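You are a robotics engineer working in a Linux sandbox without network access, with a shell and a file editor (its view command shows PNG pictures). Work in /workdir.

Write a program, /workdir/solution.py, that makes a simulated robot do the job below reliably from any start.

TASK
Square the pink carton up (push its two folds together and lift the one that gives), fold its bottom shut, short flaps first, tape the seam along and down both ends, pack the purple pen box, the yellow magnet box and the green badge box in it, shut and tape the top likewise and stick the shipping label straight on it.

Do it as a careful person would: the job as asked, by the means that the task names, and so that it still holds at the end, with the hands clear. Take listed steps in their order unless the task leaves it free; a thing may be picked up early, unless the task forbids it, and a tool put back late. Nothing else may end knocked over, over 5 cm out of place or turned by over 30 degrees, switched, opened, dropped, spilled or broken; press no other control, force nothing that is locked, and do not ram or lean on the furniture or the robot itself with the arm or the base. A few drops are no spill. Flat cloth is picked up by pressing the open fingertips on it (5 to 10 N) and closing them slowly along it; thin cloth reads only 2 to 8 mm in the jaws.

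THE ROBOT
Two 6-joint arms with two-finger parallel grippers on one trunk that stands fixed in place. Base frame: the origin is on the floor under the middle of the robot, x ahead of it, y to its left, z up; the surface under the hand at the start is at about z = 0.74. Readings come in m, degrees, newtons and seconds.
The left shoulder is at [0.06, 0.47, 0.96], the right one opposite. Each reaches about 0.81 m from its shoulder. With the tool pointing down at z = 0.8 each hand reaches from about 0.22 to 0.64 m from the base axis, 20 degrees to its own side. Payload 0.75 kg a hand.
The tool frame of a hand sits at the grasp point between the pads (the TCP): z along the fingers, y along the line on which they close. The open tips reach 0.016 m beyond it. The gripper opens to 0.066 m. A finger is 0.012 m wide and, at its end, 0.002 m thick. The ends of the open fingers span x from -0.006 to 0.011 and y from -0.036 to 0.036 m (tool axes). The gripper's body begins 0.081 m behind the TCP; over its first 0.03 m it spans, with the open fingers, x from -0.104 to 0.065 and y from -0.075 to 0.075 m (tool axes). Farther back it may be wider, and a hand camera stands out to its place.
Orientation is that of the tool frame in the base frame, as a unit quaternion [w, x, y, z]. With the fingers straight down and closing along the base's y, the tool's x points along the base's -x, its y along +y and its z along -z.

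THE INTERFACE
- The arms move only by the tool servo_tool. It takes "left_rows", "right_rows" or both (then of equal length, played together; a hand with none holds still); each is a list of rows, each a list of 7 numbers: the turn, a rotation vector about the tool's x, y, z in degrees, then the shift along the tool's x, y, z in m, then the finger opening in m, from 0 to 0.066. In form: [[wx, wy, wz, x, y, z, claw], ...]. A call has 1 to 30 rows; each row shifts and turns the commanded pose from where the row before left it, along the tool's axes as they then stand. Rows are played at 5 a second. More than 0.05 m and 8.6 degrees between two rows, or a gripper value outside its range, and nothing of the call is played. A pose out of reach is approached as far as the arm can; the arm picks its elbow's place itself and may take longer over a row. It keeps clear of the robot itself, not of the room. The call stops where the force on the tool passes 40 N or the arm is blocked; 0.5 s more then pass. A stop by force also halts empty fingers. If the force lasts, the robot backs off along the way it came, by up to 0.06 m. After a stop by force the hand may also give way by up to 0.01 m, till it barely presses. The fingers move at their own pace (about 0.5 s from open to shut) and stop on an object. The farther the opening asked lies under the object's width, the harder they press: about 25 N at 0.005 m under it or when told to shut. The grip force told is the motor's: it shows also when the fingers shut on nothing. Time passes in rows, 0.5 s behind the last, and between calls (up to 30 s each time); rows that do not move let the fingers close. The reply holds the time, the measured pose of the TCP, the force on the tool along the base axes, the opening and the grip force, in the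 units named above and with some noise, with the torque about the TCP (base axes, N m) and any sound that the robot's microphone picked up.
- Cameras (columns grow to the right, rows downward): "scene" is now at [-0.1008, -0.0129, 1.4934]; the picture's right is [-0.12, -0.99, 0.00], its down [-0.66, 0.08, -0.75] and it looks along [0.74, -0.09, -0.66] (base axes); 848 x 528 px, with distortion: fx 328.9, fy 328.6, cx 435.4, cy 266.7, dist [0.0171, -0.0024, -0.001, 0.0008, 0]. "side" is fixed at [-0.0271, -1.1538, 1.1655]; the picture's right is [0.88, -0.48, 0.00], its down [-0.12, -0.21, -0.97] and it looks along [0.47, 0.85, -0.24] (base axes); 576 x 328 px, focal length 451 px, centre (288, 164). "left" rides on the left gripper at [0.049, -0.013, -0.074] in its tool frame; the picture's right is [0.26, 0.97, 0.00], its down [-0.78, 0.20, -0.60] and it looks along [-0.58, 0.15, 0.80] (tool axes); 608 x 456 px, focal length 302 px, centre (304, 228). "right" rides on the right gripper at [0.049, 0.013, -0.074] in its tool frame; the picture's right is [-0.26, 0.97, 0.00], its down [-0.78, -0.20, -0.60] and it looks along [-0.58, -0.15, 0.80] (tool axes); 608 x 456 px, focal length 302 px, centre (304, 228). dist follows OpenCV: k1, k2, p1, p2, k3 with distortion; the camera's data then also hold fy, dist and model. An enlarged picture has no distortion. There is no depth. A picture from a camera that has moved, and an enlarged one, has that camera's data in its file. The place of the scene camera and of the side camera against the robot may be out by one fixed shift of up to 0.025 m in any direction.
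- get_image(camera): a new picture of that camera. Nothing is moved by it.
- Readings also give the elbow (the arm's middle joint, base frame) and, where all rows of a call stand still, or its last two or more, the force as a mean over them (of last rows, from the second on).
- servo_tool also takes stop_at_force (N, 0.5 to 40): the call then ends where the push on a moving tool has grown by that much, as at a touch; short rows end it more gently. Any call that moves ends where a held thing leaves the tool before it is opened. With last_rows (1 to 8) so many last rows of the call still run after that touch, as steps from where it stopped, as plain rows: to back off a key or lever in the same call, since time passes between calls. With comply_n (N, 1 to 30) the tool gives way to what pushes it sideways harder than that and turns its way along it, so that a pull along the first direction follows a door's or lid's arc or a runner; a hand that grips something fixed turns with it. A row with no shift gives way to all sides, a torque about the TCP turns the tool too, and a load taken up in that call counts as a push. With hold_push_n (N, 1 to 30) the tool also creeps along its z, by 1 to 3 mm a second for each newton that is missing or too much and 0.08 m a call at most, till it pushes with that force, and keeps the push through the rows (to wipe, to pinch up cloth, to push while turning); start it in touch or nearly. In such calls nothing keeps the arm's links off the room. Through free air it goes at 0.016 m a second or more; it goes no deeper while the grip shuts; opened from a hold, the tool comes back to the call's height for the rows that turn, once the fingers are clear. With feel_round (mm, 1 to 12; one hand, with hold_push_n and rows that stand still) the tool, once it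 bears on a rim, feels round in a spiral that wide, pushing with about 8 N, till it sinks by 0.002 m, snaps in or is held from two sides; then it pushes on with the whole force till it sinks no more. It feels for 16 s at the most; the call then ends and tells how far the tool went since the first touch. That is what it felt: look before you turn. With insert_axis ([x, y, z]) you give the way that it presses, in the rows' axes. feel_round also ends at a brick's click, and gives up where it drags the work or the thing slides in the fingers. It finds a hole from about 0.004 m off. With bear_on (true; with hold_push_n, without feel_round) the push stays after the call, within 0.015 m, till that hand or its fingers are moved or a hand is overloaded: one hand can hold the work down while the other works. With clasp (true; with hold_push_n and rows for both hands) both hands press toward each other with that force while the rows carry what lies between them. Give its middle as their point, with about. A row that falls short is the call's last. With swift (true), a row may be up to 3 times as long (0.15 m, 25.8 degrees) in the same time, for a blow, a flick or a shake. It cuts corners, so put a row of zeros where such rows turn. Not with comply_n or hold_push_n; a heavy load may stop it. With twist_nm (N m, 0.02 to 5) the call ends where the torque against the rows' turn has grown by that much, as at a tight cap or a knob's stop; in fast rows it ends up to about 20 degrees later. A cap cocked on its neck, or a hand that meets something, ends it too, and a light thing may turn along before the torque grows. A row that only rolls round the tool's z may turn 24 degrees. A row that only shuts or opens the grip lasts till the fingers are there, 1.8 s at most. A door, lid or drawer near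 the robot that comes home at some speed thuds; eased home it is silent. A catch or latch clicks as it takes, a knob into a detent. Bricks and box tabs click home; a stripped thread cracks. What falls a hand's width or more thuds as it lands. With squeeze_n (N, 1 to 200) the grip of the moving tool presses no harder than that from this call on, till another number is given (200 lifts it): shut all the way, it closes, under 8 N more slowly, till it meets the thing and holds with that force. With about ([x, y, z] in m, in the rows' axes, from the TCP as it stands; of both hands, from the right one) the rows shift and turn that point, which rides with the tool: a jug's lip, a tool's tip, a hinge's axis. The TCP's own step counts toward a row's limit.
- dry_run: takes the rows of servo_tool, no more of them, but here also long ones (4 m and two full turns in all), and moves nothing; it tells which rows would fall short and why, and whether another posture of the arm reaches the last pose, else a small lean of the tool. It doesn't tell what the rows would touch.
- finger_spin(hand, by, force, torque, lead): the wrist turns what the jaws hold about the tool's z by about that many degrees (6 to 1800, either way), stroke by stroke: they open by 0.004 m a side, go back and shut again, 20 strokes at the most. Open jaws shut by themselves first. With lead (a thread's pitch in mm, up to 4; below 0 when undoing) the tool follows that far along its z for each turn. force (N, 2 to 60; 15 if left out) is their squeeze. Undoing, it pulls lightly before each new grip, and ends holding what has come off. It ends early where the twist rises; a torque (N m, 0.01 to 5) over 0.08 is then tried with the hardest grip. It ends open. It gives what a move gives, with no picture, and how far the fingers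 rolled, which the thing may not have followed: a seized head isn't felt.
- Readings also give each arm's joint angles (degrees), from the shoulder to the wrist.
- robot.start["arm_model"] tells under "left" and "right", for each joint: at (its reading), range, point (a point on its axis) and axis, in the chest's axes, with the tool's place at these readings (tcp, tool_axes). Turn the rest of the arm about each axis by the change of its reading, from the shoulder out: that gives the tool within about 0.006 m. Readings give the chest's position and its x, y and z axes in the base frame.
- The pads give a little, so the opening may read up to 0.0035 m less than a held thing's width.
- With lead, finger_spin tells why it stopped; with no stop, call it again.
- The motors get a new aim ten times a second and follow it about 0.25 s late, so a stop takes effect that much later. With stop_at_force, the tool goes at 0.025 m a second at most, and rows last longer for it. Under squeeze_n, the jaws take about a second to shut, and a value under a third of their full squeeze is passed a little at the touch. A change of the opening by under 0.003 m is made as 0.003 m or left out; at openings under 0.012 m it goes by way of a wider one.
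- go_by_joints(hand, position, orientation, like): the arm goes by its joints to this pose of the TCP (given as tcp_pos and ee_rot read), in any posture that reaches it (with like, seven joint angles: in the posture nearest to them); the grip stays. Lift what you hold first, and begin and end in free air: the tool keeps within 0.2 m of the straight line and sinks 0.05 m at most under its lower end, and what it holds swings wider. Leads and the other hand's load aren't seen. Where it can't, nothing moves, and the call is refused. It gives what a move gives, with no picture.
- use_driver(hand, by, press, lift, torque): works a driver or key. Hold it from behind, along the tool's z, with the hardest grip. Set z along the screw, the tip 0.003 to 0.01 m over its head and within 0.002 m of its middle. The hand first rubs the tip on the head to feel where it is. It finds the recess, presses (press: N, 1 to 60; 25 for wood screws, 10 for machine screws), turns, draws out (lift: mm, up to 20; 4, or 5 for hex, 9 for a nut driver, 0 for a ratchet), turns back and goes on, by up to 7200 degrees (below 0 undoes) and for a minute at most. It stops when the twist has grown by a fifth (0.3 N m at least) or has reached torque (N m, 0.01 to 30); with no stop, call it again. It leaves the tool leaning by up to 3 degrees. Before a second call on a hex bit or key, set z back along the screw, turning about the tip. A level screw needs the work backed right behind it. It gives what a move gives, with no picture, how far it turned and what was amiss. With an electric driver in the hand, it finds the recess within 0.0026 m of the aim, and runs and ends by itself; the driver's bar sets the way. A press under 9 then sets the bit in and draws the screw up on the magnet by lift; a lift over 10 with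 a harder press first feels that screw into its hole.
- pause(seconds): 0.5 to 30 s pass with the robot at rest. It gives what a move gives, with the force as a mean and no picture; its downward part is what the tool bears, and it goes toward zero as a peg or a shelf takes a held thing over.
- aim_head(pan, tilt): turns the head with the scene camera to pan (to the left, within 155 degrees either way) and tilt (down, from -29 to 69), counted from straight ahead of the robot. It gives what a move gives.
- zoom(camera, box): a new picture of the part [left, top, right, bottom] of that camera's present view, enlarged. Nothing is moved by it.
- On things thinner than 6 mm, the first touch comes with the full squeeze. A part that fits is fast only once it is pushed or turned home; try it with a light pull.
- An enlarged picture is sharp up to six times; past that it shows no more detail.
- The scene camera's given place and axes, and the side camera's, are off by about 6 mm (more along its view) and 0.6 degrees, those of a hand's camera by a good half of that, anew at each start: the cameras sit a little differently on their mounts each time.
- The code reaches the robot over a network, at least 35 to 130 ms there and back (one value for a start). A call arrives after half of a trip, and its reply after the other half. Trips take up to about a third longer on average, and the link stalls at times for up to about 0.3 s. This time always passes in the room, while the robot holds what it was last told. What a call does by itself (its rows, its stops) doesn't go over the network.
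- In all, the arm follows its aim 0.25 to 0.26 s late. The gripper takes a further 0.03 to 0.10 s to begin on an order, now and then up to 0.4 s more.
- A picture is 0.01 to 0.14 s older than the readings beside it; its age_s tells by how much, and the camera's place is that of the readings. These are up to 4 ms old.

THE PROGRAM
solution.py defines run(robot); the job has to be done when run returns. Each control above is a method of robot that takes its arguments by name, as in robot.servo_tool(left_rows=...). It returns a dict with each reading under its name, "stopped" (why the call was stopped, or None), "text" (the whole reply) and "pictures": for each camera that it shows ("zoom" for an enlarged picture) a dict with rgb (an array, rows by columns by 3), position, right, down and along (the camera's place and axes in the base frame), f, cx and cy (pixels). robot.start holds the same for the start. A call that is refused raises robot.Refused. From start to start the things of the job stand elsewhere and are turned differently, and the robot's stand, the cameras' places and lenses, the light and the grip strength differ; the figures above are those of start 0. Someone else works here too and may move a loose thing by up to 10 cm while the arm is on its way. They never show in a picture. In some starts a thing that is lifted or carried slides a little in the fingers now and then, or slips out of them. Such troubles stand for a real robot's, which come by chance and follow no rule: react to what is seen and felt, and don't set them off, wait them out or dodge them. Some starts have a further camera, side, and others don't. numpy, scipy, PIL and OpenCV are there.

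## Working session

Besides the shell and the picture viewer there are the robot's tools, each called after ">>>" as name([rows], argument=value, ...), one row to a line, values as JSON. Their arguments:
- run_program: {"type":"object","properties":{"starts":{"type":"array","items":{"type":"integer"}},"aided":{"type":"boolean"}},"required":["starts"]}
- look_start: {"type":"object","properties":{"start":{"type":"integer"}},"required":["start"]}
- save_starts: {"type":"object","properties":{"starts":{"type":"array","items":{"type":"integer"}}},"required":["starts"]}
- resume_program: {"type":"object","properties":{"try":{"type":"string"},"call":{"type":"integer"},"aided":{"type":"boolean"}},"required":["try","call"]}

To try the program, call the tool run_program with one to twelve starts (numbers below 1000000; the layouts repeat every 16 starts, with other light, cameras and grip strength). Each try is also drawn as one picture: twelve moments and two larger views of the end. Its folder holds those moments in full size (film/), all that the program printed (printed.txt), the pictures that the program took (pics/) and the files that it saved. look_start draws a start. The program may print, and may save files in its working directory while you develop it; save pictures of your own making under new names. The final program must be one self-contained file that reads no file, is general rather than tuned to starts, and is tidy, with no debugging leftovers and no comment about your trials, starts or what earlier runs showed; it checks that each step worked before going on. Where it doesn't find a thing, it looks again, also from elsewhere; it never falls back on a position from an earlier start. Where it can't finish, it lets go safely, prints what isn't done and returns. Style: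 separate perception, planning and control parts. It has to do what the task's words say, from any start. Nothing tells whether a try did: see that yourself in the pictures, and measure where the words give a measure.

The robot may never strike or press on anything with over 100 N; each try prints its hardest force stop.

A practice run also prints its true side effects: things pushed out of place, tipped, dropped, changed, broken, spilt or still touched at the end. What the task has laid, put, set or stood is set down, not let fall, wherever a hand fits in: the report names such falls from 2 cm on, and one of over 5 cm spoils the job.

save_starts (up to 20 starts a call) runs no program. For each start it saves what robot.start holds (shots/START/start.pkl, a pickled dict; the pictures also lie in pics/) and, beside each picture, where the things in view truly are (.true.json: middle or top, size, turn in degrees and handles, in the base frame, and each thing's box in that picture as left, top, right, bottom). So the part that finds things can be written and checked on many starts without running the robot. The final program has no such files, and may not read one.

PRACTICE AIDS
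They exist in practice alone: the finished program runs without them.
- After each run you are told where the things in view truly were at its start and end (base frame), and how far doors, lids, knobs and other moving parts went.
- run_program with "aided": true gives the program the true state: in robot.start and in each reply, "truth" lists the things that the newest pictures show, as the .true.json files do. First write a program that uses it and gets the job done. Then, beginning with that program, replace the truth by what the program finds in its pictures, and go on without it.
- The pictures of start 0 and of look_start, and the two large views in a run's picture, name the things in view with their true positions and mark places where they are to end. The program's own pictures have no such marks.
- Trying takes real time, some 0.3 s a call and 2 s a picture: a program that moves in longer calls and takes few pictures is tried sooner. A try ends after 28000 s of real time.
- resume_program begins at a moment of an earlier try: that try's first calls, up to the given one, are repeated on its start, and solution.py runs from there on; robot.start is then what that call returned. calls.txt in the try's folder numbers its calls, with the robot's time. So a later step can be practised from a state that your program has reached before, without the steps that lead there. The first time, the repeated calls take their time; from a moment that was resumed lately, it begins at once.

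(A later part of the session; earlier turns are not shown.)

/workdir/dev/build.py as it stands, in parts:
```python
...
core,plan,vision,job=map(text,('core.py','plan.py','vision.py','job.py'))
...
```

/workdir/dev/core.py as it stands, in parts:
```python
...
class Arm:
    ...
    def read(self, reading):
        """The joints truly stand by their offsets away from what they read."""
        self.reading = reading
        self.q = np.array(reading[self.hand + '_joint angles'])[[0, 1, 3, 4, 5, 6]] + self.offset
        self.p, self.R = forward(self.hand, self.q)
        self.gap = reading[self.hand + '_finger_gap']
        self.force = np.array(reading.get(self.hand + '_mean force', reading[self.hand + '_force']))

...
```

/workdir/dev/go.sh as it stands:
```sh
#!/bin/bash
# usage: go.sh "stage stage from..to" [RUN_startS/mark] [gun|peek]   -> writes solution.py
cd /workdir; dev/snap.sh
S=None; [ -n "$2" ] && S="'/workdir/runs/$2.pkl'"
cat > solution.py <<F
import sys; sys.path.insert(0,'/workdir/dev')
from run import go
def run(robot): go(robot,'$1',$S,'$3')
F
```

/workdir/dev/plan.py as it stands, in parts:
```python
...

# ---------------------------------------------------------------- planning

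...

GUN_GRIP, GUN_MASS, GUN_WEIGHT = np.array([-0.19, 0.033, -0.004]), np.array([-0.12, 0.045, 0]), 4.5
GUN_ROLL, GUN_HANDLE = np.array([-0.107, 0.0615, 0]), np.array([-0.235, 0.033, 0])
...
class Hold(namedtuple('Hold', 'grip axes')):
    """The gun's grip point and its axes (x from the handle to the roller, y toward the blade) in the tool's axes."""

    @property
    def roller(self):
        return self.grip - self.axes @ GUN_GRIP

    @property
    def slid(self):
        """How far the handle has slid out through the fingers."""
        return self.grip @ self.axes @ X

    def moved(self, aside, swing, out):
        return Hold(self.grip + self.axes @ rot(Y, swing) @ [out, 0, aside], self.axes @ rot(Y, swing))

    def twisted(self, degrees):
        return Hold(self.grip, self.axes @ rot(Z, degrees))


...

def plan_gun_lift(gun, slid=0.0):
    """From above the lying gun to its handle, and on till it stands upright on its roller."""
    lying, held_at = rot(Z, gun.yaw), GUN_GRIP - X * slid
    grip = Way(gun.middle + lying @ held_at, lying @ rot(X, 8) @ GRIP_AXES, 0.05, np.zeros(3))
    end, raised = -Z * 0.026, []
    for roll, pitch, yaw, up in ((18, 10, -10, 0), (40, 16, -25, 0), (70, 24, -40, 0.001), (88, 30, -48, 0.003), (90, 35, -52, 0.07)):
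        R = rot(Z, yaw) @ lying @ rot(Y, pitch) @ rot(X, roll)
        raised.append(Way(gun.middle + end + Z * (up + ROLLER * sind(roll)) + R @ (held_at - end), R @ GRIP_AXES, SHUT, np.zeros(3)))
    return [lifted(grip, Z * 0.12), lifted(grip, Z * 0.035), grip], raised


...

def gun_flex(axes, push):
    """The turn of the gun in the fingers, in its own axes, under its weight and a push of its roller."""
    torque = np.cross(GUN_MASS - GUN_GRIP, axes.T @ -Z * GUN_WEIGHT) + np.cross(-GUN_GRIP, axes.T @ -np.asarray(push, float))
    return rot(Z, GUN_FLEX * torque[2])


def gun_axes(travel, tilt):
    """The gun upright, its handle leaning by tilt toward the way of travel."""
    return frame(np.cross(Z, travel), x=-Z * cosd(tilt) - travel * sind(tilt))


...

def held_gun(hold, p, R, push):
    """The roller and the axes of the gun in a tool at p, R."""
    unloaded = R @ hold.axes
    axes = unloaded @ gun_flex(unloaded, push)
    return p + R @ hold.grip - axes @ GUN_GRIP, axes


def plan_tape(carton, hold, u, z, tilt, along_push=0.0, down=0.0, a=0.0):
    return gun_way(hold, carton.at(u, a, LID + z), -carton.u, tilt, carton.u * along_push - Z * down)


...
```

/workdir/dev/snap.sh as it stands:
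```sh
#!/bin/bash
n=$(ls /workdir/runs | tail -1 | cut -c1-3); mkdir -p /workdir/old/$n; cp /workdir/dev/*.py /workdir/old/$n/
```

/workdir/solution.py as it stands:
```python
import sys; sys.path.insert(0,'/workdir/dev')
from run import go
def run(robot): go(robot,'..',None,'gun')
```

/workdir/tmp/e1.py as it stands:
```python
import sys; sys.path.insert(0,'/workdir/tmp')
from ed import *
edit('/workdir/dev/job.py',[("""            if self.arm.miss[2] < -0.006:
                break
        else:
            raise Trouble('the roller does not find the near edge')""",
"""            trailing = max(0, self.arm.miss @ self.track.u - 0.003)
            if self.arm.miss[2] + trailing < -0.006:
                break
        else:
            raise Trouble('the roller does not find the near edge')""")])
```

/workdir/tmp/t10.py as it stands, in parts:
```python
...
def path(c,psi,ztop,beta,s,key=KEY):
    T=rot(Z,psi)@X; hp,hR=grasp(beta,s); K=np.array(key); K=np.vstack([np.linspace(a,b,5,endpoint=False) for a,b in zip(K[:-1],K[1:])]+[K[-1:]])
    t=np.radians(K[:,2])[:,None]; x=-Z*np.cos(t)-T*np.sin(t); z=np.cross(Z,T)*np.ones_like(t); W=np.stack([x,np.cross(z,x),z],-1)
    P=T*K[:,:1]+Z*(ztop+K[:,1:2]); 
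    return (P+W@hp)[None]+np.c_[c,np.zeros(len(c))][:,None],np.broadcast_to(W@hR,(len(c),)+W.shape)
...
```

```bash
cd /workdir; sed -i "s#'/workdir/dev/job.py'#'job.py'#" tmp/e1.py; python3 tmp/e1.py
cat > tmp/e2.py <<'E'
f='/workdir/dev/plan.py'; s=open(f).read()
def take(s,a,b):
    i=s.index(a); j=s.index(b,i); return s[:i]+s[j:], s[i:j]
s,consts=take(s,"GUN_GRIP, GUN_MASS, GUN_WEIGHT =","def plan_gun_lift")
s,flex=take(s,"def gun_flex","def gun_axes")
s,held=take(s,"def held_gun","def plan_tape")
k=s.index("# ---------------------------------------------------------------- planning")
consts="# the tape gun, in its own axes: from the roller, x away from the handle, y toward the blade\n"+consts.replace('''"""The gun's grip point and its axes (x from the handle to the roller, y toward the blade) in the tool's axes."""''','''"""The gun's grip point and its axes in the tool's axes."""''')
s=s[:k]+consts+flex+held+s[k:]
open(f,'w').write(s)
E
python3 tmp/e2.py; sed -n 1,95p dev/plan.py; python3 dev/build.py tmp/built.py; python3 -c "
import sys; sys.path.insert(0,'tmp'); import built"; python3 -m pyflakes tmp/built.py 2>&1 | head; cat dev/run.py
```

```text
from core import *

# ------------------------------------------------------- the things' shapes

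TABLE = 0.74
LENGTH, WIDTH, HEIGHT, FLAP, CARD = 0.24, 0.17, 0.101, 0.085, 0.004
SHORT_HINGE, LONG_HINGE = 0.0465, 0.0515     # from the carton's middle, along its tube
LID = LONG_HINGE + CARD / 2                  # the outside of the shut long flaps
ON_FLAPS, UPRIGHT = TABLE + FLAP + LONG_HINGE, TABLE + LID    # height of the carton's middle
ROLLER = 0.012
BOXES = {'purple': (0.165, 0.036, 0.03), 'yellow': (0.075, 0.05, 0.032), 'green': (0.055, 0.05, 0.036)}
HAND_SHAPE = np.array([[0, s * 0.036, TIP] for s in (-1, 1)] + [[0, s * 0.076, -0.08] for s in (-1, 1)] + [[0.064, 0, -0.07], [-0.104, 0, -0.09]])
LABEL, FEEDER = (0.114, 0.076), (0.118, 0.12, 0.075)


class Place(namedtuple('Place', 'middle yaw size', defaults=[None])):
    """An upright frame: u along the thing, a across it to the left."""

    @property
    def u(self):
        return along(self.yaw)

    @property
    def a(self):
        return along(self.yaw + 90)

    def at(self, u=0.0, a=0.0, z=0.0):
        return self.middle + self.u * u + self.a * a + Z * z

    def toward(self, other, t):
        return Place(self.middle + (other.middle - self.middle) * t, self.yaw + wrap(other.yaw - self.yaw) * t)

    def near(self, other, distance, turn, period=360):
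        return np.linalg.norm(other.middle - self.middle) < distance and abs(wrap(other.yaw - self.yaw, period)) < turn


# the tape gun, in its own axes: from the roller, x away from the handle, y toward the blade
GUN_GRIP, GUN_MASS, GUN_WEIGHT = np.array([-0.19, 0.033, -0.004]), np.array([-0.12, 0.045, 0]), 4.5
GUN_ROLL, GUN_HANDLE = np.array([-0.107, 0.0615, 0]), np.array([-0.235, 0.033, 0])
GUN_PLATE = np.array([[x, y, -0.028] for x, y in ((-0.185, 0.016), (-0.185, 0.07), (-0.073, 0.07), (0.003, 0.006), (-0.003, -0.004))])
GUN_RESTS = ((0, 0), (0, 180), (22, -90), (6, 90))    # rise of the roller's end and turn about the handle
GUN_LEVEL = 0.029    # of its middle plane, as it lies
GUN_FLEX = 8.5       # degrees by which the handle yields in the fingers, per N m
GUN_PRY = 3400       # degrees by which it turns in a weak grip, per m that it pries the fingers apart
GUN_CREEP = 0.01     # how far it creeps out through them as it is raised
GRIP_AXES = frame([cosd(92), 0, -sind(92)], x=X)


class Hold(namedtuple('Hold', 'grip axes')):
    """The gun's grip point and its axes in the tool's axes."""

    @property
    def roller(self):
        return self.grip - self.axes @ GUN_GRIP

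    @property
    def slid(self):
        """How far the handle has slid out through the fingers."""
        return self.grip @ self.axes @ X

    def moved(self, aside, swing, out):
        return Hold(self.grip + self.axes @ rot(Y, swing) @ [out, 0, aside], self.axes @ rot(Y, swing))

    def twisted(self, degrees):
        return Hold(self.grip, self.axes @ rot(Z, degrees))


FRESH_HOLD = Hold(np.zeros(3), GRIP_AXES.T @ rot(Z, -2))


def gun_flex(axes, push):
    """The turn of the gun in the fingers, in its own axes, under its weight and a push of its roller."""
    torque = np.cross(GUN_MASS - GUN_GRIP, axes.T @ -Z * GUN_WEIGHT) + np.cross(-GUN_GRIP, axes.T @ -np.asarray(push, float))
    return rot(Z, GUN_FLEX * torque[2])


def held_gun(hold, p, R, push):
    """The roller and the axes of the gun in a tool at p, R."""
    unloaded = R @ hold.axes
    axes = unloaded @ gun_flex(unloaded, push)
    return p + R @ hold.grip - axes @ GUN_GRIP, axes


# ---------------------------------------------------------------- planning

def tips(point, R, grip=None, push=(0, 0, 0)):
    """The way that puts the fingertips at point."""
    return Way(point - R @ Z * TIP, R, grip, np.array(push, float))


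def follow(hand, q, ways):
    """The least room, in degrees, that the joints have along the ways when they begin at q."""
    room = joint_room(q)
    for a, b in zip(ways, ways[1:]):
        steps = 1 + int(max(np.linalg.norm(b.p - a.p) / 0.03, angle_between(a.R, b.R) / 10))
2010 lines
python3.13: No module named pyflakes
"""Development runner: logs, marks for resuming, truth beside the program's own findings."""
import contextlib, pickle, time, traceback, types
import job, vision, core, cart, gunx, geo
from job import *
np.set_printoptions(precision=3,suppress=True,linewidth=220,legacy='1.25')
mm=lambda v:np.round(np.asarray(v)*1000).astype(int)
S=types.SimpleNamespace(n=0,t=0,tr={},seen={},j=None,more='',names=[],pic=0)
_call=core.Arms.call
def call(s,name,**kw):
    robot=s.robot; box={}
    class Spy:
        Refused=robot.Refused
        def __getattr__(_,n):
            def f(**k):
                S.n+=1; box['r']=r=getattr(robot,n)(**k); return r
            return f
    s.robot=Spy()
    try: return _call(s,name,**kw)
    finally:
        s.robot=robot; r=box.get('r')
        if r is not None:
            S.t=r.get('t',S.t)
            if 'truth' in r: S.tr={t['name']:t for t in r['truth']}; S.seen.update(S.tr)
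            if r.get('stopped'): print('   STOP call',S.n,str(r['stopped'])[:150])
            odd=[l[:160] for l in r['text'].split('\n') if name in('servo_tool','go_by_joints','pause') and not l.startswith(('left_','right_','chest','head','t:','left joints','right joints','stops so far','stopped'))]
            if odd: print('   NOTE',' '.join(odd).replace('heard: ',''))
            if (name=='zoom' or kw.get('camera') in HANDS) and S.j is not None and hasattr(S.j.eyes,'white') and S.j.eyes.correction.any():
                pickle.dump(dict(pic=list(r['pictures'].values())[0],truth=S.tr,white=S.j.eyes.white,cam=S.j.eyes.correction,arms={h:(a.p,a.R,a.q,a.gap) for h,a in s.arm.items()}),open(f'v{S.n:03d}.pkl','wb'))
        else: print('   REFUSED',name)
core.Arms.call=call
def truth_line(tag):
    try:
        c,R,th=cart.pose(S.tr)
        print('     true',tag,mm(c),'hd %.0f'%heading(R[:,0]),'e',np.round(R[:,2],2),'th %.0f'%th,' '.join(''.join(w[0] for w in n.split()[2:4])+':%.0f'%t['now'] for n,t in sorted(S.tr.items()) if n.endswith('flap') and abs(t['now'])>2))
    except Exception as e: pass
_carton=Eyes.carton
def carton(s,guess,flaps):
    print('   call',S.n+1,end=''); out=_carton(s,guess,flaps); truth_line(''); return out
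Eyes.carton=carton
def show(tag,hands):
    for h in hands:
        a=S.j.hands[h]; print(f'   {tag:14s}{h[0].upper()}',mm(a.tip),'miss',mm(a.miss),'F',np.round(a.force).astype(int),'gap %.1f'%(a.gap*1000),'call',S.n)
def mark(name):
    S.names.append(name); name+=str(S.names.count(name)) if S.names.count(name)>1 else ''
    j=S.j; robot=j.hands.robot; j.hands.robot=None
    pickle.dump(dict(job=j,n=S.n,names=S.names,seen=S.seen),open(name+'.pkl','wb')); j.hands.robot=robot; print('MARK',name,'call',S.n,'t %.0f'%S.t)
class B:
    tr=property(lambda s:S.tr); pos=lambda s,h:S.j.hands[h].p; ori=lambda s,h:S.j.hands[h].R
def see(tag,*a):
    j=S.j
    if tag=='mark': return mark(a[0])
    if tag=='setback':
        j.eyes.view(*j.eyes.WHOLE) if hasattr(j.eyes,'white') else 0; return truth_line('setback call %d'%S.n)
    if tag=='pressed':
        l,r=j.hands['left'],j.hands['right']; return print('   pressed',a[1],'d',mm(np.linalg.norm(l.tip-r.tip)))
    if tag=='gun rolled':
        g,st=a[:2]; st=tuple(round(float(x),3) for x in st); r=g.arm; c=j.carton; Bm=np.array([c.u,c.a,Z])
        print('   roll',str(st).replace(' ',''),'tw%.0f'%a[2],'miss',mm(Bm@r.miss),'track',mm(Bm@(g.track.middle-c.middle)),'F',np.round(Bm@r.force).astype(int),'gap %.1f'%(r.gap*1000),'%.0fN'%r.reading['right_finger_force'],'call',S.n,end=' ')
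        if 'gun' in S.more:
            j.eyes.view(r.tip+Z*0.05,0.17)
            try:
                cc,R,th=cart.pose(S.tr); P,tl,ro=gunx.truegun(B(),-c.u); print('true',mm(Bm@(P-cc-Z*LID)),'tilt %.0f roll %.0f'%(tl,ro),'mv',mm(Bm@(cc-c.middle))[:2],end='')
            except Exception as e: pass
        return print()
    show(tag,a)
    if 'peek' in S.more: j.eyes.view(j.hands[a[0]].tip,0.2); truth_line(tag)
job.see=see
ALL='survey clear_table stand_up seal turn_over purple yellow green seal2 stick_label tidy_gun'.split()
def go(robot,stages,state=None,more=''):
    S.more=more
    with open('log.txt','w',buffering=1) as f, contextlib.redirect_stdout(f): go2(robot,stages,state)
    L=open('log.txt').read().split('\n'); print('\n'.join([l[:130] for l in L if any(w in l for w in ('Setback','TROUBLE','CRASH','thud','WARN'))][-7:]+[l for l in L if 'MARK' in l][-1:]))
def go2(robot,stages,state):
    S.tr={t['name']:t for t in robot.start.get('truth',[])}; S.seen=dict(S.tr); S.n=0; S.names=[]
    if state:
        d=pickle.load(open(state,'rb')); S.j=j=d['job']; j.hands.robot=robot; getattr(j,'gun',j).__dict__.setdefault('taken',False); S.n,S.names,S.seen=d['n'],d['names'],d['seen']
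    else: S.j=j=Job(robot)
    steps=dict(zip(ALL,(s for _,s in j.steps())))
    if isinstance(stages,str):
        out=[]
        for w in stages.split():
            if '..' in w: a,z=w.split('..'); out+=ALL[ALL.index(a) if a else 0:ALL.index(z)+1 if z else None]
            else: out.append(w)
        stages=out
    for st in stages:
        name=st if isinstance(st,str) else st.__name__
        try: (steps.get(st) or getattr(j,st))() if isinstance(st,str) else st(j)
        except Trouble as e: print('TROUBLE',name,e); j.withdraw(); return
        except Exception as e: print('CRASH',repr(e),[(f.name,f.lineno) for f in traceback.extract_tb(e.__traceback__)][-3:]); return
        mark(name.rstrip('2'))
```

```bash
cd /workdir; dev/go.sh ".." ""; cat solution.py
```

```text
import sys; sys.path.insert(0,'/workdir/dev')
from run import go
def run(robot): go(robot,'..',None,'')
```

>>> run_program(starts=[65,66,67,68,69,70,71,72], aided=true)

```text
start 65: the program ran to its end; ended at 985 s after 528 calls; force stops 0; side effects: none; picture: runs/128_start65/film.png
truly, at the start (base frame, m): pink carton middle [0.478, -0.124, 0.742], turned -86.0 degrees; purple pen box middle [0.491, 0.112, 0.755], turned 60.0 degrees; pink carton inside top [0.434, -0.128, 0.828], turned -86.0 degrees; yellow magnet box middle [0.359, 0.086, 0.756], turned -30.0 degrees; green badge box middle [0.531, 0.241, 0.758], turned -95.0 degrees; shipping label middle [0.6, 0.12, 0.815], turned -90.0 degrees; pink carton left bottom flap middle [0.386, -0.096, 0.749], turned to 0.0 degrees (shut 90.0, open 0.0); pink carton front bottom flap middle [0.384, -0.131, 0.742], turned to 0.0 degrees (shut 90.0, open 0.0); pink carton left wall middle [0.475, -0.089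, 0.749], turned to 2.0 degrees (shut 90.0, open 0.0); pink carton back bottom flap middle [0.397, -0.301, 0.752], turned to 0.0 degrees (shut 90.0, open 0.0); pink carton right bottom flap middle [0.404, -0.336, 0.745], turned to -0.0 degrees (shut 90.0, open 0.0); pink carton back wall middle [0.491, -0.294, 0.752], turned to 178.0 degrees (shut 90.0, open 0.0); pink carton left top flap middle [0.565, -0.082, 0.749], turned to 0.0 degrees (shut 90.0, open 0.0); pink carton front top flap middle [0.572, -0.117, 0.742], turned to 0.0 degrees (shut 90.0, open 0.0); pink carton right wall middle [0.494, -0.329, 0.745], turned to 2.0 degrees (shut 90.0, open 0.0)
truly, at the end (base frame, m): pink carton middle [0.35, -0.183, 0.792], turned 156.0 degrees; purple pen box middle [0.335, -0.126, 0.762], turned 156.0 degrees; pink carton inside top [0.386, -0.104, 0.748], turned 156.0 degrees; yellow magnet box middle [0.347, -0.047, 0.763], turned -22.0 degrees; green badge box middle [0.41, -0.076, 0.764], turned -24.0 degrees; shipping label middle [0.366, -0.135, 0.845], turned -113.0 degrees; teal tape gun middle [0.487, -0.508, 0.769], turned 10.0 degrees; pink carton front top flap middle [0.368, -0.144, 0.843], turned to 90.2 degrees (shut 90.0, open 0.0); pink carton left top flap middle [0.454, -0.136, 0.834], turned to 96.8 degrees (shut 90.0, open 0.0)
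truly, parts that move: pink carton left bottom flap turns from 90 (shut) to 0 (open) degrees: 0 at the start, 0 to 144.3 on the way, 89.7 at the end; pink carton front bottom flap turns from 90 (shut) to 0 (open) degrees: 0 at the start, -38.8 to 90.3 on the way, 90 at the end; pink carton left wall turns from 90 (shut) to 0 (open) degrees: 2 at the start, 2 to 135 on the way, 87.7 at the end; pink carton back bottom flap turns from 90 (shut) to 0 (open) degrees: 0 at the start, -41.5 to 90.4 on the way, 90 at the end; pink carton right bottom flap turns from 90 (shut) to 0 (open) degrees: -0 at the start, -0 to 158.8 on the way, 89.7 at the end; pink carton back wall turns from 90 (shut) to 0 (open) degrees: 178 at the start, 45 to 178 on the way, 92.3 at the end; pink carton left top flap turns from 90 (shut) to 0 (open) degrees: 0 at the start, 0 to 158.5 on the way, 96.8 at the end; pink carton front top flap turns from 90 (shut) to 0 (open) degrees: 0 at the start, -40.4 to 90.4 on the way, 90.2 at the end
MARK tidy_gun call 528 t 984

start 66: the program ran to its end; ended at 1155 s after 631 calls; force stops 0; side effects: none; picture: runs/128_start66/film.png
truly, at the start (base frame, m): pink carton middle [0.447, -0.128, 0.742], turned -69.0 degrees; purple pen box middle [0.521, 0.229, 0.755], turned 178.0 degrees; pink carton inside top [0.405, -0.144, 0.828], turned -69.0 degrees; yellow magnet box middle [0.361, 0.128, 0.756], turned 84.0 degrees; green badge box middle [0.489, 0.113, 0.758], turned -65.0 degrees; shipping label middle [0.627, 0.129, 0.815], turned -97.0 degrees; pink carton left bottom flap middle [0.35, -0.127, 0.749], turned to 0.0 degrees (shut 90.0, open 0.0); pink carton front bottom flap middle [0.359, -0.161, 0.742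], turned to 0.0 degrees (shut 90.0, open 0.0); pink carton left wall middle [0.434, -0.095, 0.749], turned to 2.0 degrees (shut 90.0, open 0.0); pink carton left top flap middle [0.518, -0.063, 0.749], turned to 0.0 degrees (shut 90.0, open 0.0); pink carton back bottom flap middle [0.42, -0.32, 0.752], turned to 0.0 degrees (shut 90.0, open 0.0); pink carton front top flap middle [0.534, -0.094, 0.742], turned to 0.0 degrees (shut 90.0, open 0.0); pink carton back wall middle [0.507, -0.287, 0.752], turned to 178.0 degrees (shut 90.0, open 0.0); pink carton right bottom flap middle [0.436, -0.352, 0.745], turned to -0.0 degrees (shut 90.0, open 0.0); pink carton right wall middle [0.52, -0.32, 0.745], turned to 2.0 degrees (shut 90.0, open 0.0); pink carton back top flap middle [0.595, -0.253, 0.752], turned to 0.0 degrees (shut 90.0, open 0.0)
truly, at the end (base frame, m): pink carton middle [0.365, -0.182, 0.792], turned 157.0 degrees; purple pen box middle [0.348, -0.126, 0.762], turned 156.0 degrees; pink carton inside top [0.398, -0.103, 0.748], turned 157.0 degrees; yellow magnet box middle [0.355, -0.048, 0.763], turned 158.0 degrees; green badge box middle [0.424, -0.076, 0.764], turned -20.0 degrees; shipping label middle [0.381, -0.136, 0.845], turned -112.0 degrees; teal tape gun middle [0.496, -0.514, 0.769], turned 9.0 degrees; pink carton front top flap middle [0.381, -0.143, 0.843], turned to 90.2 degrees (shut 90.0, open 0.0); pink carton left top flap middle [0.467, -0.133, 0.835], turned to 95.8 degrees (shut 90.0, open 0.0)
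truly, parts that move: pink carton left bottom flap turns from 90 (shut) to 0 (open) degrees: 0 at the start, 0 to 148.6 on the way, 89.7 at the end; pink carton front bottom flap turns from 90 (shut) to 0 (open) degrees: 0 at the start, -37.6 to 90.3 on the way, 90 at the end; pink carton left wall turns from 90 (shut) to 0 (open) degrees: 2 at the start, 2 to 135 on the way, 87.7 at the end; pink carton left top flap turns from 90 (shut) to 0 (open) degrees: 0 at the start, 0 to 157 on the way, 95.8 at the end; pink carton back bottom flap turns from 90 (shut) to 0 (open) degrees: 0 at the start, -41.8 to 90.4 on the way, 90 at the end; pink carton front top flap turns from 90 (shut) to 0 (open) degrees: 0 at the start, -42.4 to 90.4 on the way, 90.2 at the end; pink carton back wall turns from 90 (shut) to 0 (open) degrees: 178 at the start, 45 to 178 on the way, 92.3 at the end; pink carton right bottom flap turns from 90 (shut) to 0 (open) degrees: -0 at the start, -0 to 156.1 on the way, 89.7 at the end
Setback: stopped in row 17 (right hand): the held thing left the tool; the commanded pose is now the measured one
   NOTE thud
Setback: stopped in row 8 (left hand): the held thing left the tool; the commanded pose is now the measured one
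MARK tidy_gun call 631 t 1154

start 67: the program ran to its end; ended at 1164 s after 636 calls; force stops 0; side effects: none; picture: runs/128_start67/film.png
truly, at the start (base frame, m): pink carton middle [0.503, -0.128, 0.742], turned -87.0 degrees; purple pen box middle [0.416, 0.164, 0.755], turned -177.0 degrees; pink carton inside top [0.458, -0.13, 0.828], turned -87.0 degrees; yellow magnet box middle [0.366, 0.046, 0.756], turned -11.0 degrees; green badge box middle [0.477, 0.062, 0.758], turned -46.0 degrees; shipping label middle [0.653, 0.085, 0.815], turned -119.0 degrees; pink carton front bottom flap middle [0.409, -0.132, 0.742], turned to 0.0 degrees (shut 90.0, open 0.0); pink carton left bottom flap middle [0.411, -0.097, 0.749], turned to 0.0 degrees (shut 90.0, open 0.0); pink carton back bottom flap middle [0.417, -0.302, 0.752], turned to 0.0 degrees (shut 90.0, open 0.0); pink carton left wall middle [0.501, -0.093, 0.749], turned to 2.0 degrees (shut 90.0, open 0.0); pink carton back wall middle [0.511, -0.297, 0.752], turned to 178.0 degrees (shut 90.0, open 0.0); pink carton right bottom flap middle [0.423, -0.337, 0.745], turned to -0.0 degrees (shut 90.0, open 0.0); pink carton left top flap middle [0.591, -0.088, 0.749], turned to 0.0 degrees (shut 90.0, open 0.0); pink carton front top flap middle [0.597, -0.123, 0.742], turned to 0.0 degrees (shut 90.0, open 0.0); pink carton back top flap middle [0.605, -0.293, 0.752], turned to 0.0 degrees (shut 90.0, open 0.0); label feeder middle [0.676, 0.072, 0.777], turned -119.0 degrees
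truly, at the end (base frame, m): pink carton middle [0.367, -0.181, 0.792], turned 157.0 degrees; purple pen box middle [0.355, -0.123, 0.762], turned 156.0 degrees; pink carton inside top [0.401, -0.101, 0.748], turned 157.0 degrees; yellow magnet box middle [0.362, -0.045, 0.763], turned -23.0 degrees; green badge box middle [0.43, -0.075, 0.764], turned -24.0 degrees; shipping label middle [0.384, -0.134, 0.845], turned -113.0 degrees; teal tape gun middle [0.494, -0.512, 0.769], turned 7.0 degrees; pink carton front top flap middle [0.384, -0.141, 0.843], turned to 90.2 degrees (shut 90.0, open 0.0); pink carton left top flap middle [0.47, -0.132, 0.834], turned to 96.6 degrees (shut 90.0, open 0.0)
truly, parts that move: pink carton front bottom flap turns from 90 (shut) to 0 (open) degrees: 0 at the start, -38.7 to 90.3 on the way, 90 at the end; pink carton left bottom flap turns from 90 (shut) to 0 (open) degrees: 0 at the start, 0 to 145.6 on the way, 89.7 at the end; pink carton back bottom flap turns from 90 (shut) to 0 (open) degrees: 0 at the start, -41.7 to 90.4 on the way, 90 at the end; pink carton left wall turns from 90 (shut) to 0 (open) degrees: 2 at the start, 2 to 135 on the way, 87.7 at the end; pink carton back wall turns from 90 (shut) to 0 (open) degrees: 178 at the start, 45 to 178 on the way, 92.3 at the end; pink carton right bottom flap turns from 90 (shut) to 0 (open) degrees: -0 at the start, -0 to 158.5 on the way, 89.7 at the end; pink carton left top flap turns from 90 (shut) to 0 (open) degrees: 0 at the start, -0.1 to 158.3 on the way, 96.6 at the end; pink carton front top flap turns from 90 (shut) to 0 (open) degrees: 0 at the start, -41.7 to 90.4 on the way, 90.2 at the end
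Setback: stopped in row 15 (right hand): the held thing left the tool; the commanded pose is now the measured one
Setback: stopped in row 6 (right hand): the held thing left the tool; the commanded pose is now the measured one
MARK tidy_gun call 636 t 1164

start 68: the program ran to its end; ended at 937 s after 525 calls; force stops 0; side effects: none; picture: runs/128_start68/film.png
truly, at the start (base frame, m): pink carton middle [0.41, -0.113, 0.742], turned -78.0 degrees; purple pen box middle [0.503, 0.227, 0.755], turned -177.0 degrees; pink carton inside top [0.366, -0.122, 0.828], turned -78.0 degrees; yellow magnet box middle [0.338, 0.079, 0.756], turned 107.0 degrees; green badge box middle [0.449, 0.088, 0.758], turned -108.0 degrees; shipping label middle [0.609, 0.097, 0.815], turned -92.0 degrees; pink carton front bottom flap middle [0.318, -0.132, 0.742], turned to 0.0 degrees (shut 90.0, open 0.0); pink carton back bottom flap middle [0.352, -0.298, 0.752], turned to 0.0 degrees (shut 90.0, open 0.0); pink carton left bottom flap middle [0.315, -0.097, 0.749], turned to 0.0 degrees (shut 90.0, open 0.0); pink carton back wall middle [0.444, -0.279, 0.752], turned to 178.0 degrees (shut 90.0, open 0.0); pink carton left wall middle [0.403, -0.078, 0.749], turned to 2.0 degrees (shut 90.0, open 0.0); pink carton front top flap middle [0.502, -0.094, 0.742], turned to 0.0 degrees (shut 90.0, open 0.0); pink carton back top flap middle [0.536, -0.26, 0.752], turned to 0.0 degrees (shut 90.0, open 0.0); pink carton left top flap middle [0.491, -0.06, 0.749], turned to 0.0 degrees (shut 90.0, open 0.0); label feeder middle [0.635, 0.096, 0.777], turned -92.0 degrees; teal tape gun middle [0.494, -0.516, 0.769], turned 10.0 degrees
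truly, at the end (base frame, m): pink carton middle [0.363, -0.188, 0.792], turned 155.0 degrees; purple pen box middle [0.347, -0.13, 0.762], turned 153.0 degrees; pink carton inside top [0.399, -0.109, 0.748], turned 155.0 degrees; yellow magnet box middle [0.354, -0.051, 0.763], turned 156.0 degrees; green badge box middle [0.424, -0.081, 0.764], turned -23.0 degrees; shipping label middle [0.378, -0.143, 0.845], turned -114.0 degrees; teal tape gun middle [0.497, -0.51, 0.769], turned 9.0 degrees; pink carton front top flap middle [0.381, -0.149, 0.843], turned to 90.2 degrees (shut 90.0, open 0.0); pink carton left top flap middle [0.467, -0.142, 0.834], turned to 96.7 degrees (shut 90.0, open 0.0)
truly, parts that move: pink carton front bottom flap turns from 90 (shut) to 0 (open) degrees: 0 at the start, -38.3 to 90.3 on the way, 90 at the end; pink carton back bottom flap turns from 90 (shut) to 0 (open) degrees: 0 at the start, -41.4 to 90.4 on the way, 90 at the end; pink carton left bottom flap turns from 90 (shut) to 0 (open) degrees: 0 at the start, 0 to 147.3 on the way, 89.7 at the end; pink carton back wall turns from 90 (shut) to 0 (open) degrees: 178 at the start, 45 to 178 on the way, 92.3 at the end; pink carton left wall turns from 90 (shut) to 0 (open) degrees: 2 at the start, 2 to 135 on the way, 87.7 at the end; pink carton front top flap turns from 90 (shut) to 0 (open) degrees: 0 at the start, -42 to 90.4 on the way, 90.2 at the end; pink carton back top flap turns from 90 (shut) to 0 (open) degrees: 0 at the start, -43.2 to 90.3 on the way, 90.2 at the end; pink carton left top flap turns from 90 (shut) to 0 (open) degrees: 0 at the start, 0 to 158.2 on the way, 96.7 at the end
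Setback: the purple box has moved
MARK tidy_gun call 525 t 936

start 69: the program ran to its end; ended at 775 s after 536 calls; force stops 0; side effects: none; picture: runs/128_start69/film.png
truly, at the start (base frame, m): pink carton middle [0.401, -0.122, 0.742], turned -82.0 degrees; purple pen box middle [0.436, 0.176, 0.755], turned -10.0 degrees; pink carton inside top [0.357, -0.128, 0.828], turned -82.0 degrees; yellow magnet box middle [0.483, 0.081, 0.756], turned -35.0 degrees; green badge box middle [0.449, 0.291, 0.758], turned 64.0 degrees; shipping label middle [0.629, 0.096, 0.815], turned -72.0 degrees; pink carton left bottom flap middle [0.307, -0.1, 0.749], turned to 0.0 degrees (shut 90.0, open 0.0); pink carton left wall middle [0.396, -0.087, 0.749], turned to 2.0 degrees (shut 90.0, open 0.0); pink carton front bottom flap middle [0.308, -0.135, 0.742], turned to 0.0 degrees (shut 90.0, open 0.0); pink carton left top flap middle [0.485, -0.074, 0.749], turned to 0.0 degrees (shut 90.0, open 0.0); pink carton front top flap middle [0.494, -0.108, 0.742], turned to 0.0 degrees (shut 90.0, open 0.0); pink carton back bottom flap middle [0.332, -0.303, 0.752], turned to 0.0 degrees (shut 90.0, open 0.0); pink carton back wall middle [0.425, -0.29, 0.752], turned to 178.0 degrees (shut 90.0, open 0.0); pink carton right bottom flap middle [0.341, -0.337, 0.745], turned to -0.0 degrees (shut 90.0, open 0.0); pink carton right wall middle [0.43, -0.325, 0.745], turned to 2.0 degrees (shut 90.0, open 0.0); pink carton back top flap middle [0.518, -0.276, 0.752], turned to 0.0 degrees (shut 90.0, open 0.0)
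truly, at the end (base frame, m): pink carton middle [0.355, -0.193, 0.876], turned -22.0 degrees; purple pen box middle [0.462, 0.397, 0.755], turned -15.0 degrees; pink carton inside top [0.387, -0.113, 0.921], turned -22.0 degrees; yellow magnet box middle [0.386, 0.347, 0.756], turned -16.0 degrees; green badge box middle [0.449, 0.291, 0.758], turned 64.0 degrees; shipping label middle [0.629, 0.096, 0.815], turned -72.0 degrees; pink carton front bottom flap middle [0.371, -0.153, 0.927], turned to 90.3 degrees (shut 90.0, open 0.0); pink carton right bottom flap middle [0.464, -0.142, 0.918], turned to 97.3 degrees (shut 90.0, open 0.0); pink carton front top flap middle [0.355, -0.193, 0.783], turned to 0.2 degrees (shut 90.0, open 0.0); pink carton right wall middle [0.503, -0.159, 0.876], turned to 87.7 degrees (shut 90.0, open 0.0); pink carton left bottom flap middle [0.317, -0.086, 0.922], turned to 92.2 degrees (shut 90.0, open 0.0); pink carton back bottom flap middle [0.41, -0.075, 0.927], turned to 90.4 degrees (shut 90.0, open 0.0)
truly, parts that move: pink carton left bottom flap turns from 90 (shut) to 0 (open) degrees: 0 at the start, 0 to 151.4 on the way, 92.2 at the end; pink carton left wall turns from 90 (shut) to 0 (open) degrees: 2 at the start, 2 to 135 on the way, 87.7 at the end; pink carton front bottom flap turns from 90 (shut) to 0 (open) degrees: 0 at the start, -37.8 to 90.4 on the way, 90.3 at the end; pink carton left top flap turns from 90 (shut) to 0 (open) degrees: 0 at the start, 0 to 0 on the way, 0 at the end; pink carton front top flap turns from 90 (shut) to 0 (open) degrees: 0 at the start, -4.6 to 4.2 on the way, 0.2 at the end; pink carton back bottom flap turns from 90 (shut) to 0 (open) degrees: 0 at the start, -42.7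 to 90.5 on the way, 90.4 at the end; pink carton back wall turns from 90 (shut) to 0 (open) degrees: 178 at the start, 45 to 178 on the way, 92.3 at the end; pink carton right bottom flap turns from 90 (shut) to 0 (open) degrees: -0 at the start, -0 to 159.3 on the way, 97.3 at the end
Setback: the tape gun is not to be seen
Setback: the tape gun lies out of reach
Setback: the tape gun is not to be seen
Setback: the tape gun lies out of reach
Setback: the tape gun is not to be seen
Setback: the tape gun is not to be seen
TROUBLE seal the seam is not taped
MARK long2 call 290 t 499

start 70: the program ran to its end; ended at 936 s after 529 calls; force stops 0; side effects: none; picture: runs/128_start70/film.png
truly, at the start (base frame, m): pink carton middle [0.434, -0.126, 0.742], turned -59.0 degrees; purple pen box middle [0.445, 0.173, 0.755], turned -1.0 degrees; pink carton inside top [0.395, -0.148, 0.828], turned -59.0 degrees; yellow magnet box middle [0.475, 0.267, 0.756], turned -1.0 degrees; green badge box middle [0.362, 0.057, 0.758], turned -71.0 degrees; shipping label middle [0.613, 0.137, 0.815], turned -75.0 degrees; pink carton left bottom flap middle [0.339, -0.142, 0.749], turned to 0.0 degrees (shut 90.0, open 0.0); pink carton front bottom flap middle [0.353, -0.174, 0.742], turned to 0.0 degrees (shut 90.0, open 0.0); pink carton left wall middle [0.416, -0.095, 0.749], turned to 2.0 degrees (shut 90.0, open 0.0); pink carton left top flap middle [0.493, -0.049, 0.749], turned to 0.0 degrees (shut 90.0, open 0.0); pink carton back bottom flap middle [0.44, -0.32, 0.752], turned to 0.0 degrees (shut 90.0, open 0.0); pink carton front top flap middle [0.514, -0.078, 0.742], turned to 0.0 degrees (shut 90.0, open 0.0); label feeder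 middle [0.638, 0.144, 0.777], turned -75.0 degrees; pink carton back wall middle [0.521, -0.272, 0.752], turned to 178.0 degrees (shut 90.0, open 0.0); pink carton right bottom flap middle [0.462, -0.348, 0.745], turned to -0.0 degrees (shut 90.0, open 0.0); pink carton right wall middle [0.539, -0.302, 0.745], turned to 2.0 degrees (shut 90.0, open 0.0)
truly, at the end (base frame, m): pink carton middle [0.389, -0.194, 0.792], turned 160.0 degrees; purple pen box middle [0.375, -0.136, 0.762], turned -20.0 degrees; pink carton inside top [0.418, -0.112, 0.748], turned 160.0 degrees; yellow magnet box middle [0.377, -0.058, 0.763], turned -19.0 degrees; green badge box middle [0.444, -0.083, 0.764], turned -20.0 degrees; shipping label middle [0.402, -0.146, 0.845], turned -109.0 degrees; teal tape gun middle [0.5, -0.515, 0.769], turned 9.0 degrees; pink carton front top flap middle [0.403, -0.154, 0.843], turned to 90.3 degrees (shut 90.0, open 0.0); pink carton left top flap middle [0.489, -0.139, 0.834], turned to 96.8 degrees (shut 90.0, open 0.0)
truly, parts that move: pink carton left bottom flap turns from 90 (shut) to 0 (open) degrees: 0 at the start, 0 to 150.2 on the way, 89.7 at the end; pink carton front bottom flap turns from 90 (shut) to 0 (open) degrees: 0 at the start, -37.7 to 90.3 on the way, 90 at the end; pink carton left wall turns from 90 (shut) to 0 (open) degrees: 2 at the start, 2 to 135 on the way, 87.7 at the end; pink carton left top flap turns from 90 (shut) to 0 (open) degrees: 0 at the start, 0 to 158.5 on the way, 96.8 at the end; pink carton back bottom flap turns from 90 (shut) to 0 (open) degrees: 0 at the start, -41 to 90.4 on the way, 90 at the end; pink carton front top flap turns from 90 (shut) to 0 (open) degrees: 0 at the start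, -39.7 to 90.4 on the way, 90.3 at the end; pink carton back wall turns from 90 (shut) to 0 (open) degrees: 178 at the start, 45 to 178 on the way, 92.3 at the end; pink carton right bottom flap turns from 90 (shut) to 0 (open) degrees: -0 at the start, -0 to 158.7 on the way, 89.7 at the end
MARK tidy_gun call 529 t 936

start 71: the program ran to its end; ended at 1108 s after 601 calls; force stops 0; side effects: none; picture: runs/128_start71/film.png
truly, at the start (base frame, m): pink carton middle [0.409, -0.148, 0.742], turned -80.0 degrees; purple pen box middle [0.479, 0.257, 0.755], turned -38.0 degrees; pink carton inside top [0.365, -0.156, 0.828], turned -80.0 degrees; yellow magnet box middle [0.356, 0.043, 0.756], turned -151.0 degrees; green badge box middle [0.513, 0.071, 0.758], turned 86.0 degrees; shipping label middle [0.626, 0.142, 0.815], turned -78.0 degrees; pink carton left bottom flap middle [0.314, -0.13, 0.749], turned to 0.0 degrees (shut 90.0, open 0.0); pink carton front bottom flap middle [0.317, -0.165, 0.742], turned to 0.0 degrees (shut 90.0, open 0.0); pink carton left wall middle [0.403, -0.114, 0.749], turned to 2.0 degrees (shut 90.0, open 0.0); pink carton back bottom flap middle [0.347, -0.332, 0.752], turned to 0.0 degrees (shut 90.0, open 0.0); pink carton back wall middle [0.439, -0.315, 0.752], turned to 178.0 degrees (shut 90.0, open 0.0); pink carton left top flap middle [0.491, -0.098, 0.749], turned to 0.0 degrees (shut 90.0, open 0.0); pink carton front top flap middle [0.501, -0.132, 0.742], turned to 0.0 degrees (shut 90.0, open 0.0); pink carton right bottom flap middle [0.357, -0.366, 0.745], turned to -0.0 degrees (shut 90.0, open 0.0); pink carton right wall middle [0.446, -0.35, 0.745], turned to 2.0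 degrees (shut 90.0, open 0.0); pink carton back top flap middle [0.532, -0.299, 0.752], turned to 0.0 degrees (shut 90.0, open 0.0)
truly, at the end (base frame, m): pink carton middle [0.358, -0.172, 0.792], turned 160.0 degrees; purple pen box middle [0.34, -0.111, 0.762], turned -21.0 degrees; pink carton inside top [0.387, -0.09, 0.748], turned 160.0 degrees; yellow magnet box middle [0.348, -0.038, 0.763], turned 159.0 degrees; green badge box middle [0.414, -0.061, 0.764], turned 160.0 degrees; shipping label middle [0.37, -0.123, 0.845], turned -109.0 degrees; teal tape gun middle [0.486, -0.515, 0.769], turned 8.0 degrees; pink carton front top flap middle [0.373, -0.131, 0.843], turned to 90.3 degrees (shut 90.0, open 0.0); pink carton left top flap middle [0.458, -0.118, 0.834], turned to 97.0 degrees (shut 90.0, open 0.0)
truly, parts that move: pink carton left bottom flap turns from 90 (shut) to 0 (open) degrees: 0 at the start, 0 to 149.9 on the way, 89.7 at the end; pink carton front bottom flap turns from 90 (shut) to 0 (open) degrees: 0 at the start, -37.9 to 90.3 on the way, 90 at the end; pink carton left wall turns from 90 (shut) to 0 (open) degrees: 2 at the start, 2 to 135 on the way, 87.7 at the end; pink carton back bottom flap turns from 90 (shut) to 0 (open) degrees: 0 at the start, -42.5 to 90.4 on the way, 90 at the end; pink carton back wall turns from 90 (shut) to 0 (open) degrees: 178 at the start, 45 to 178 on the way, 92.3 at the end; pink carton left top flap turns from 90 (shut) to 0 (open) degrees: 0 at the start, 0 to 158.8 on the way, 97 at the end; pink carton front top flap turns from 90 (shut) to 0 (open) degrees: 0 at the start, -44.2 to 90.4 on the way, 90.3 at the end; pink carton right bottom flap turns from 90 (shut) to 0 (open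) degrees: -0 at the start, -0 to 158.7 on the way, 89.7 at the end
Setback: the roller is not on the top
MARK tidy_gun call 601 t 1107

start 72: the program ran to its end; ended at 1006 s after 553 calls; force stops 0; side effects: none; picture: runs/128_start72/film.png
truly, at the start (base frame, m): pink carton middle [0.447, -0.131, 0.742], turned -60.0 degrees; purple pen box middle [0.394, 0.109, 0.755], turned -106.0 degrees; pink carton inside top [0.408, -0.154, 0.828], turned -60.0 degrees; yellow magnet box middle [0.588, 0.238, 0.756], turned 145.0 degrees; green badge box middle [0.549, 0.103, 0.758], turned 163.0 degrees; shipping label middle [0.643, 0.091, 0.815], turned -87.0 degrees; pink carton left bottom flap middle [0.351, -0.146, 0.749], turned to 0.0 degrees (shut 90.0, open 0.0); pink carton front bottom flap middle [0.366, -0.179, 0.742], turned to 0.0 degrees (shut 90.0, open 0.0); pink carton left wall middle [0.429, -0.101, 0.749], turned to 2.0 degrees (shut 90.0, open 0.0); pink carton left top flap middle [0.507, -0.056, 0.749], turned to 0.0 degrees (shut 90.0, open 0.0); pink carton back bottom flap middle [0.451, -0.325, 0.752], turned to 0.0 degrees (shut 90.0, open 0.0); pink carton front top flap middle [0.528, -0.084, 0.742], turned to 0.0 degrees (shut 90.0, open 0.0); pink carton back wall middle [0.532, -0.278, 0.752], turned to 178.0 degrees (shut 90.0, open 0.0); pink carton right bottom flap middle [0.472, -0.354, 0.745], turned to -0.0 degrees (shut 90.0, open 0.0); pink carton right wall middle [0.55, -0.309, 0.745], turned to 2.0 degrees (shut 90.0, open 0.0); pink carton back top flap middle [0.613, -0.231, 0.752], turned to 0.0 degrees (shut 90.0, open 0.0)
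truly, at the end (base frame, m): pink carton middle [0.375, -0.176, 0.792], turned 161.0 degrees; purple pen box middle [0.361, -0.116, 0.765], turned -20.0 degrees; pink carton inside top [0.404, -0.095, 0.748], turned 161.0 degrees; yellow magnet box middle [0.364, -0.041, 0.763], turned 162.0 degrees; green badge box middle [0.434, -0.066, 0.764], turned 161.0 degrees; shipping label middle [0.391, -0.13, 0.845], turned -109.0 degrees; teal tape gun middle [0.485, -0.517, 0.769], turned 9.0 degrees; pink carton front top flap middle [0.39, -0.136, 0.843], turned to 90.3 degrees (shut 90.0, open 0.0)
truly, parts that move: pink carton left bottom flap turns from 90 (shut) to 0 (open) degrees: 0 at the start, 0 to 150 on the way, 89.7 at the end; pink carton front bottom flap turns from 90 (shut) to 0 (open) degrees: 0 at the start, -40.2 to 90.3 on the way, 90 at the end; pink carton left wall turns from 90 (shut) to 0 (open) degrees: 2 at the start, 2 to 135 on the way, 87.7 at the end; pink carton left top flap turns from 90 (shut) to 0 (open) degrees: 0 at the start, 0 to 158.5 on the way, 96.8 at the end; pink carton back bottom flap turns from 90 (shut) to 0 (open) degrees: 0 at the start, -40.4 to 90.4 on the way, 90 at the end; pink carton front top flap turns from 90 (shut) to 0 (open) degrees: 0 at the start, -42.5 to 90.4 on the way, 90.3 at the end; pink carton back wall turns from 90 (shut) to 0 (open) degrees: 178 at the start, 45 to 178 on the way, 92.3 at the end; pink carton right bottom flap turns from 90 (shut) to 0 (open) degrees: -0 at the start, -0 to 159 on the way, 89.7 at the end
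/workdir/dev/cart.py:17: UserWarning: Optimal rotation is not uniquely or poorly defined for the given sets of vectors.
  R=Rot.align_vectors(B-B.mean(0),A-A.mean(0))[0].as_matrix(); c=B.mean(0)-R@A.mean(0)
Setback: the fingers have missed the purple box
MARK tidy_gun call 553 t 1005
```

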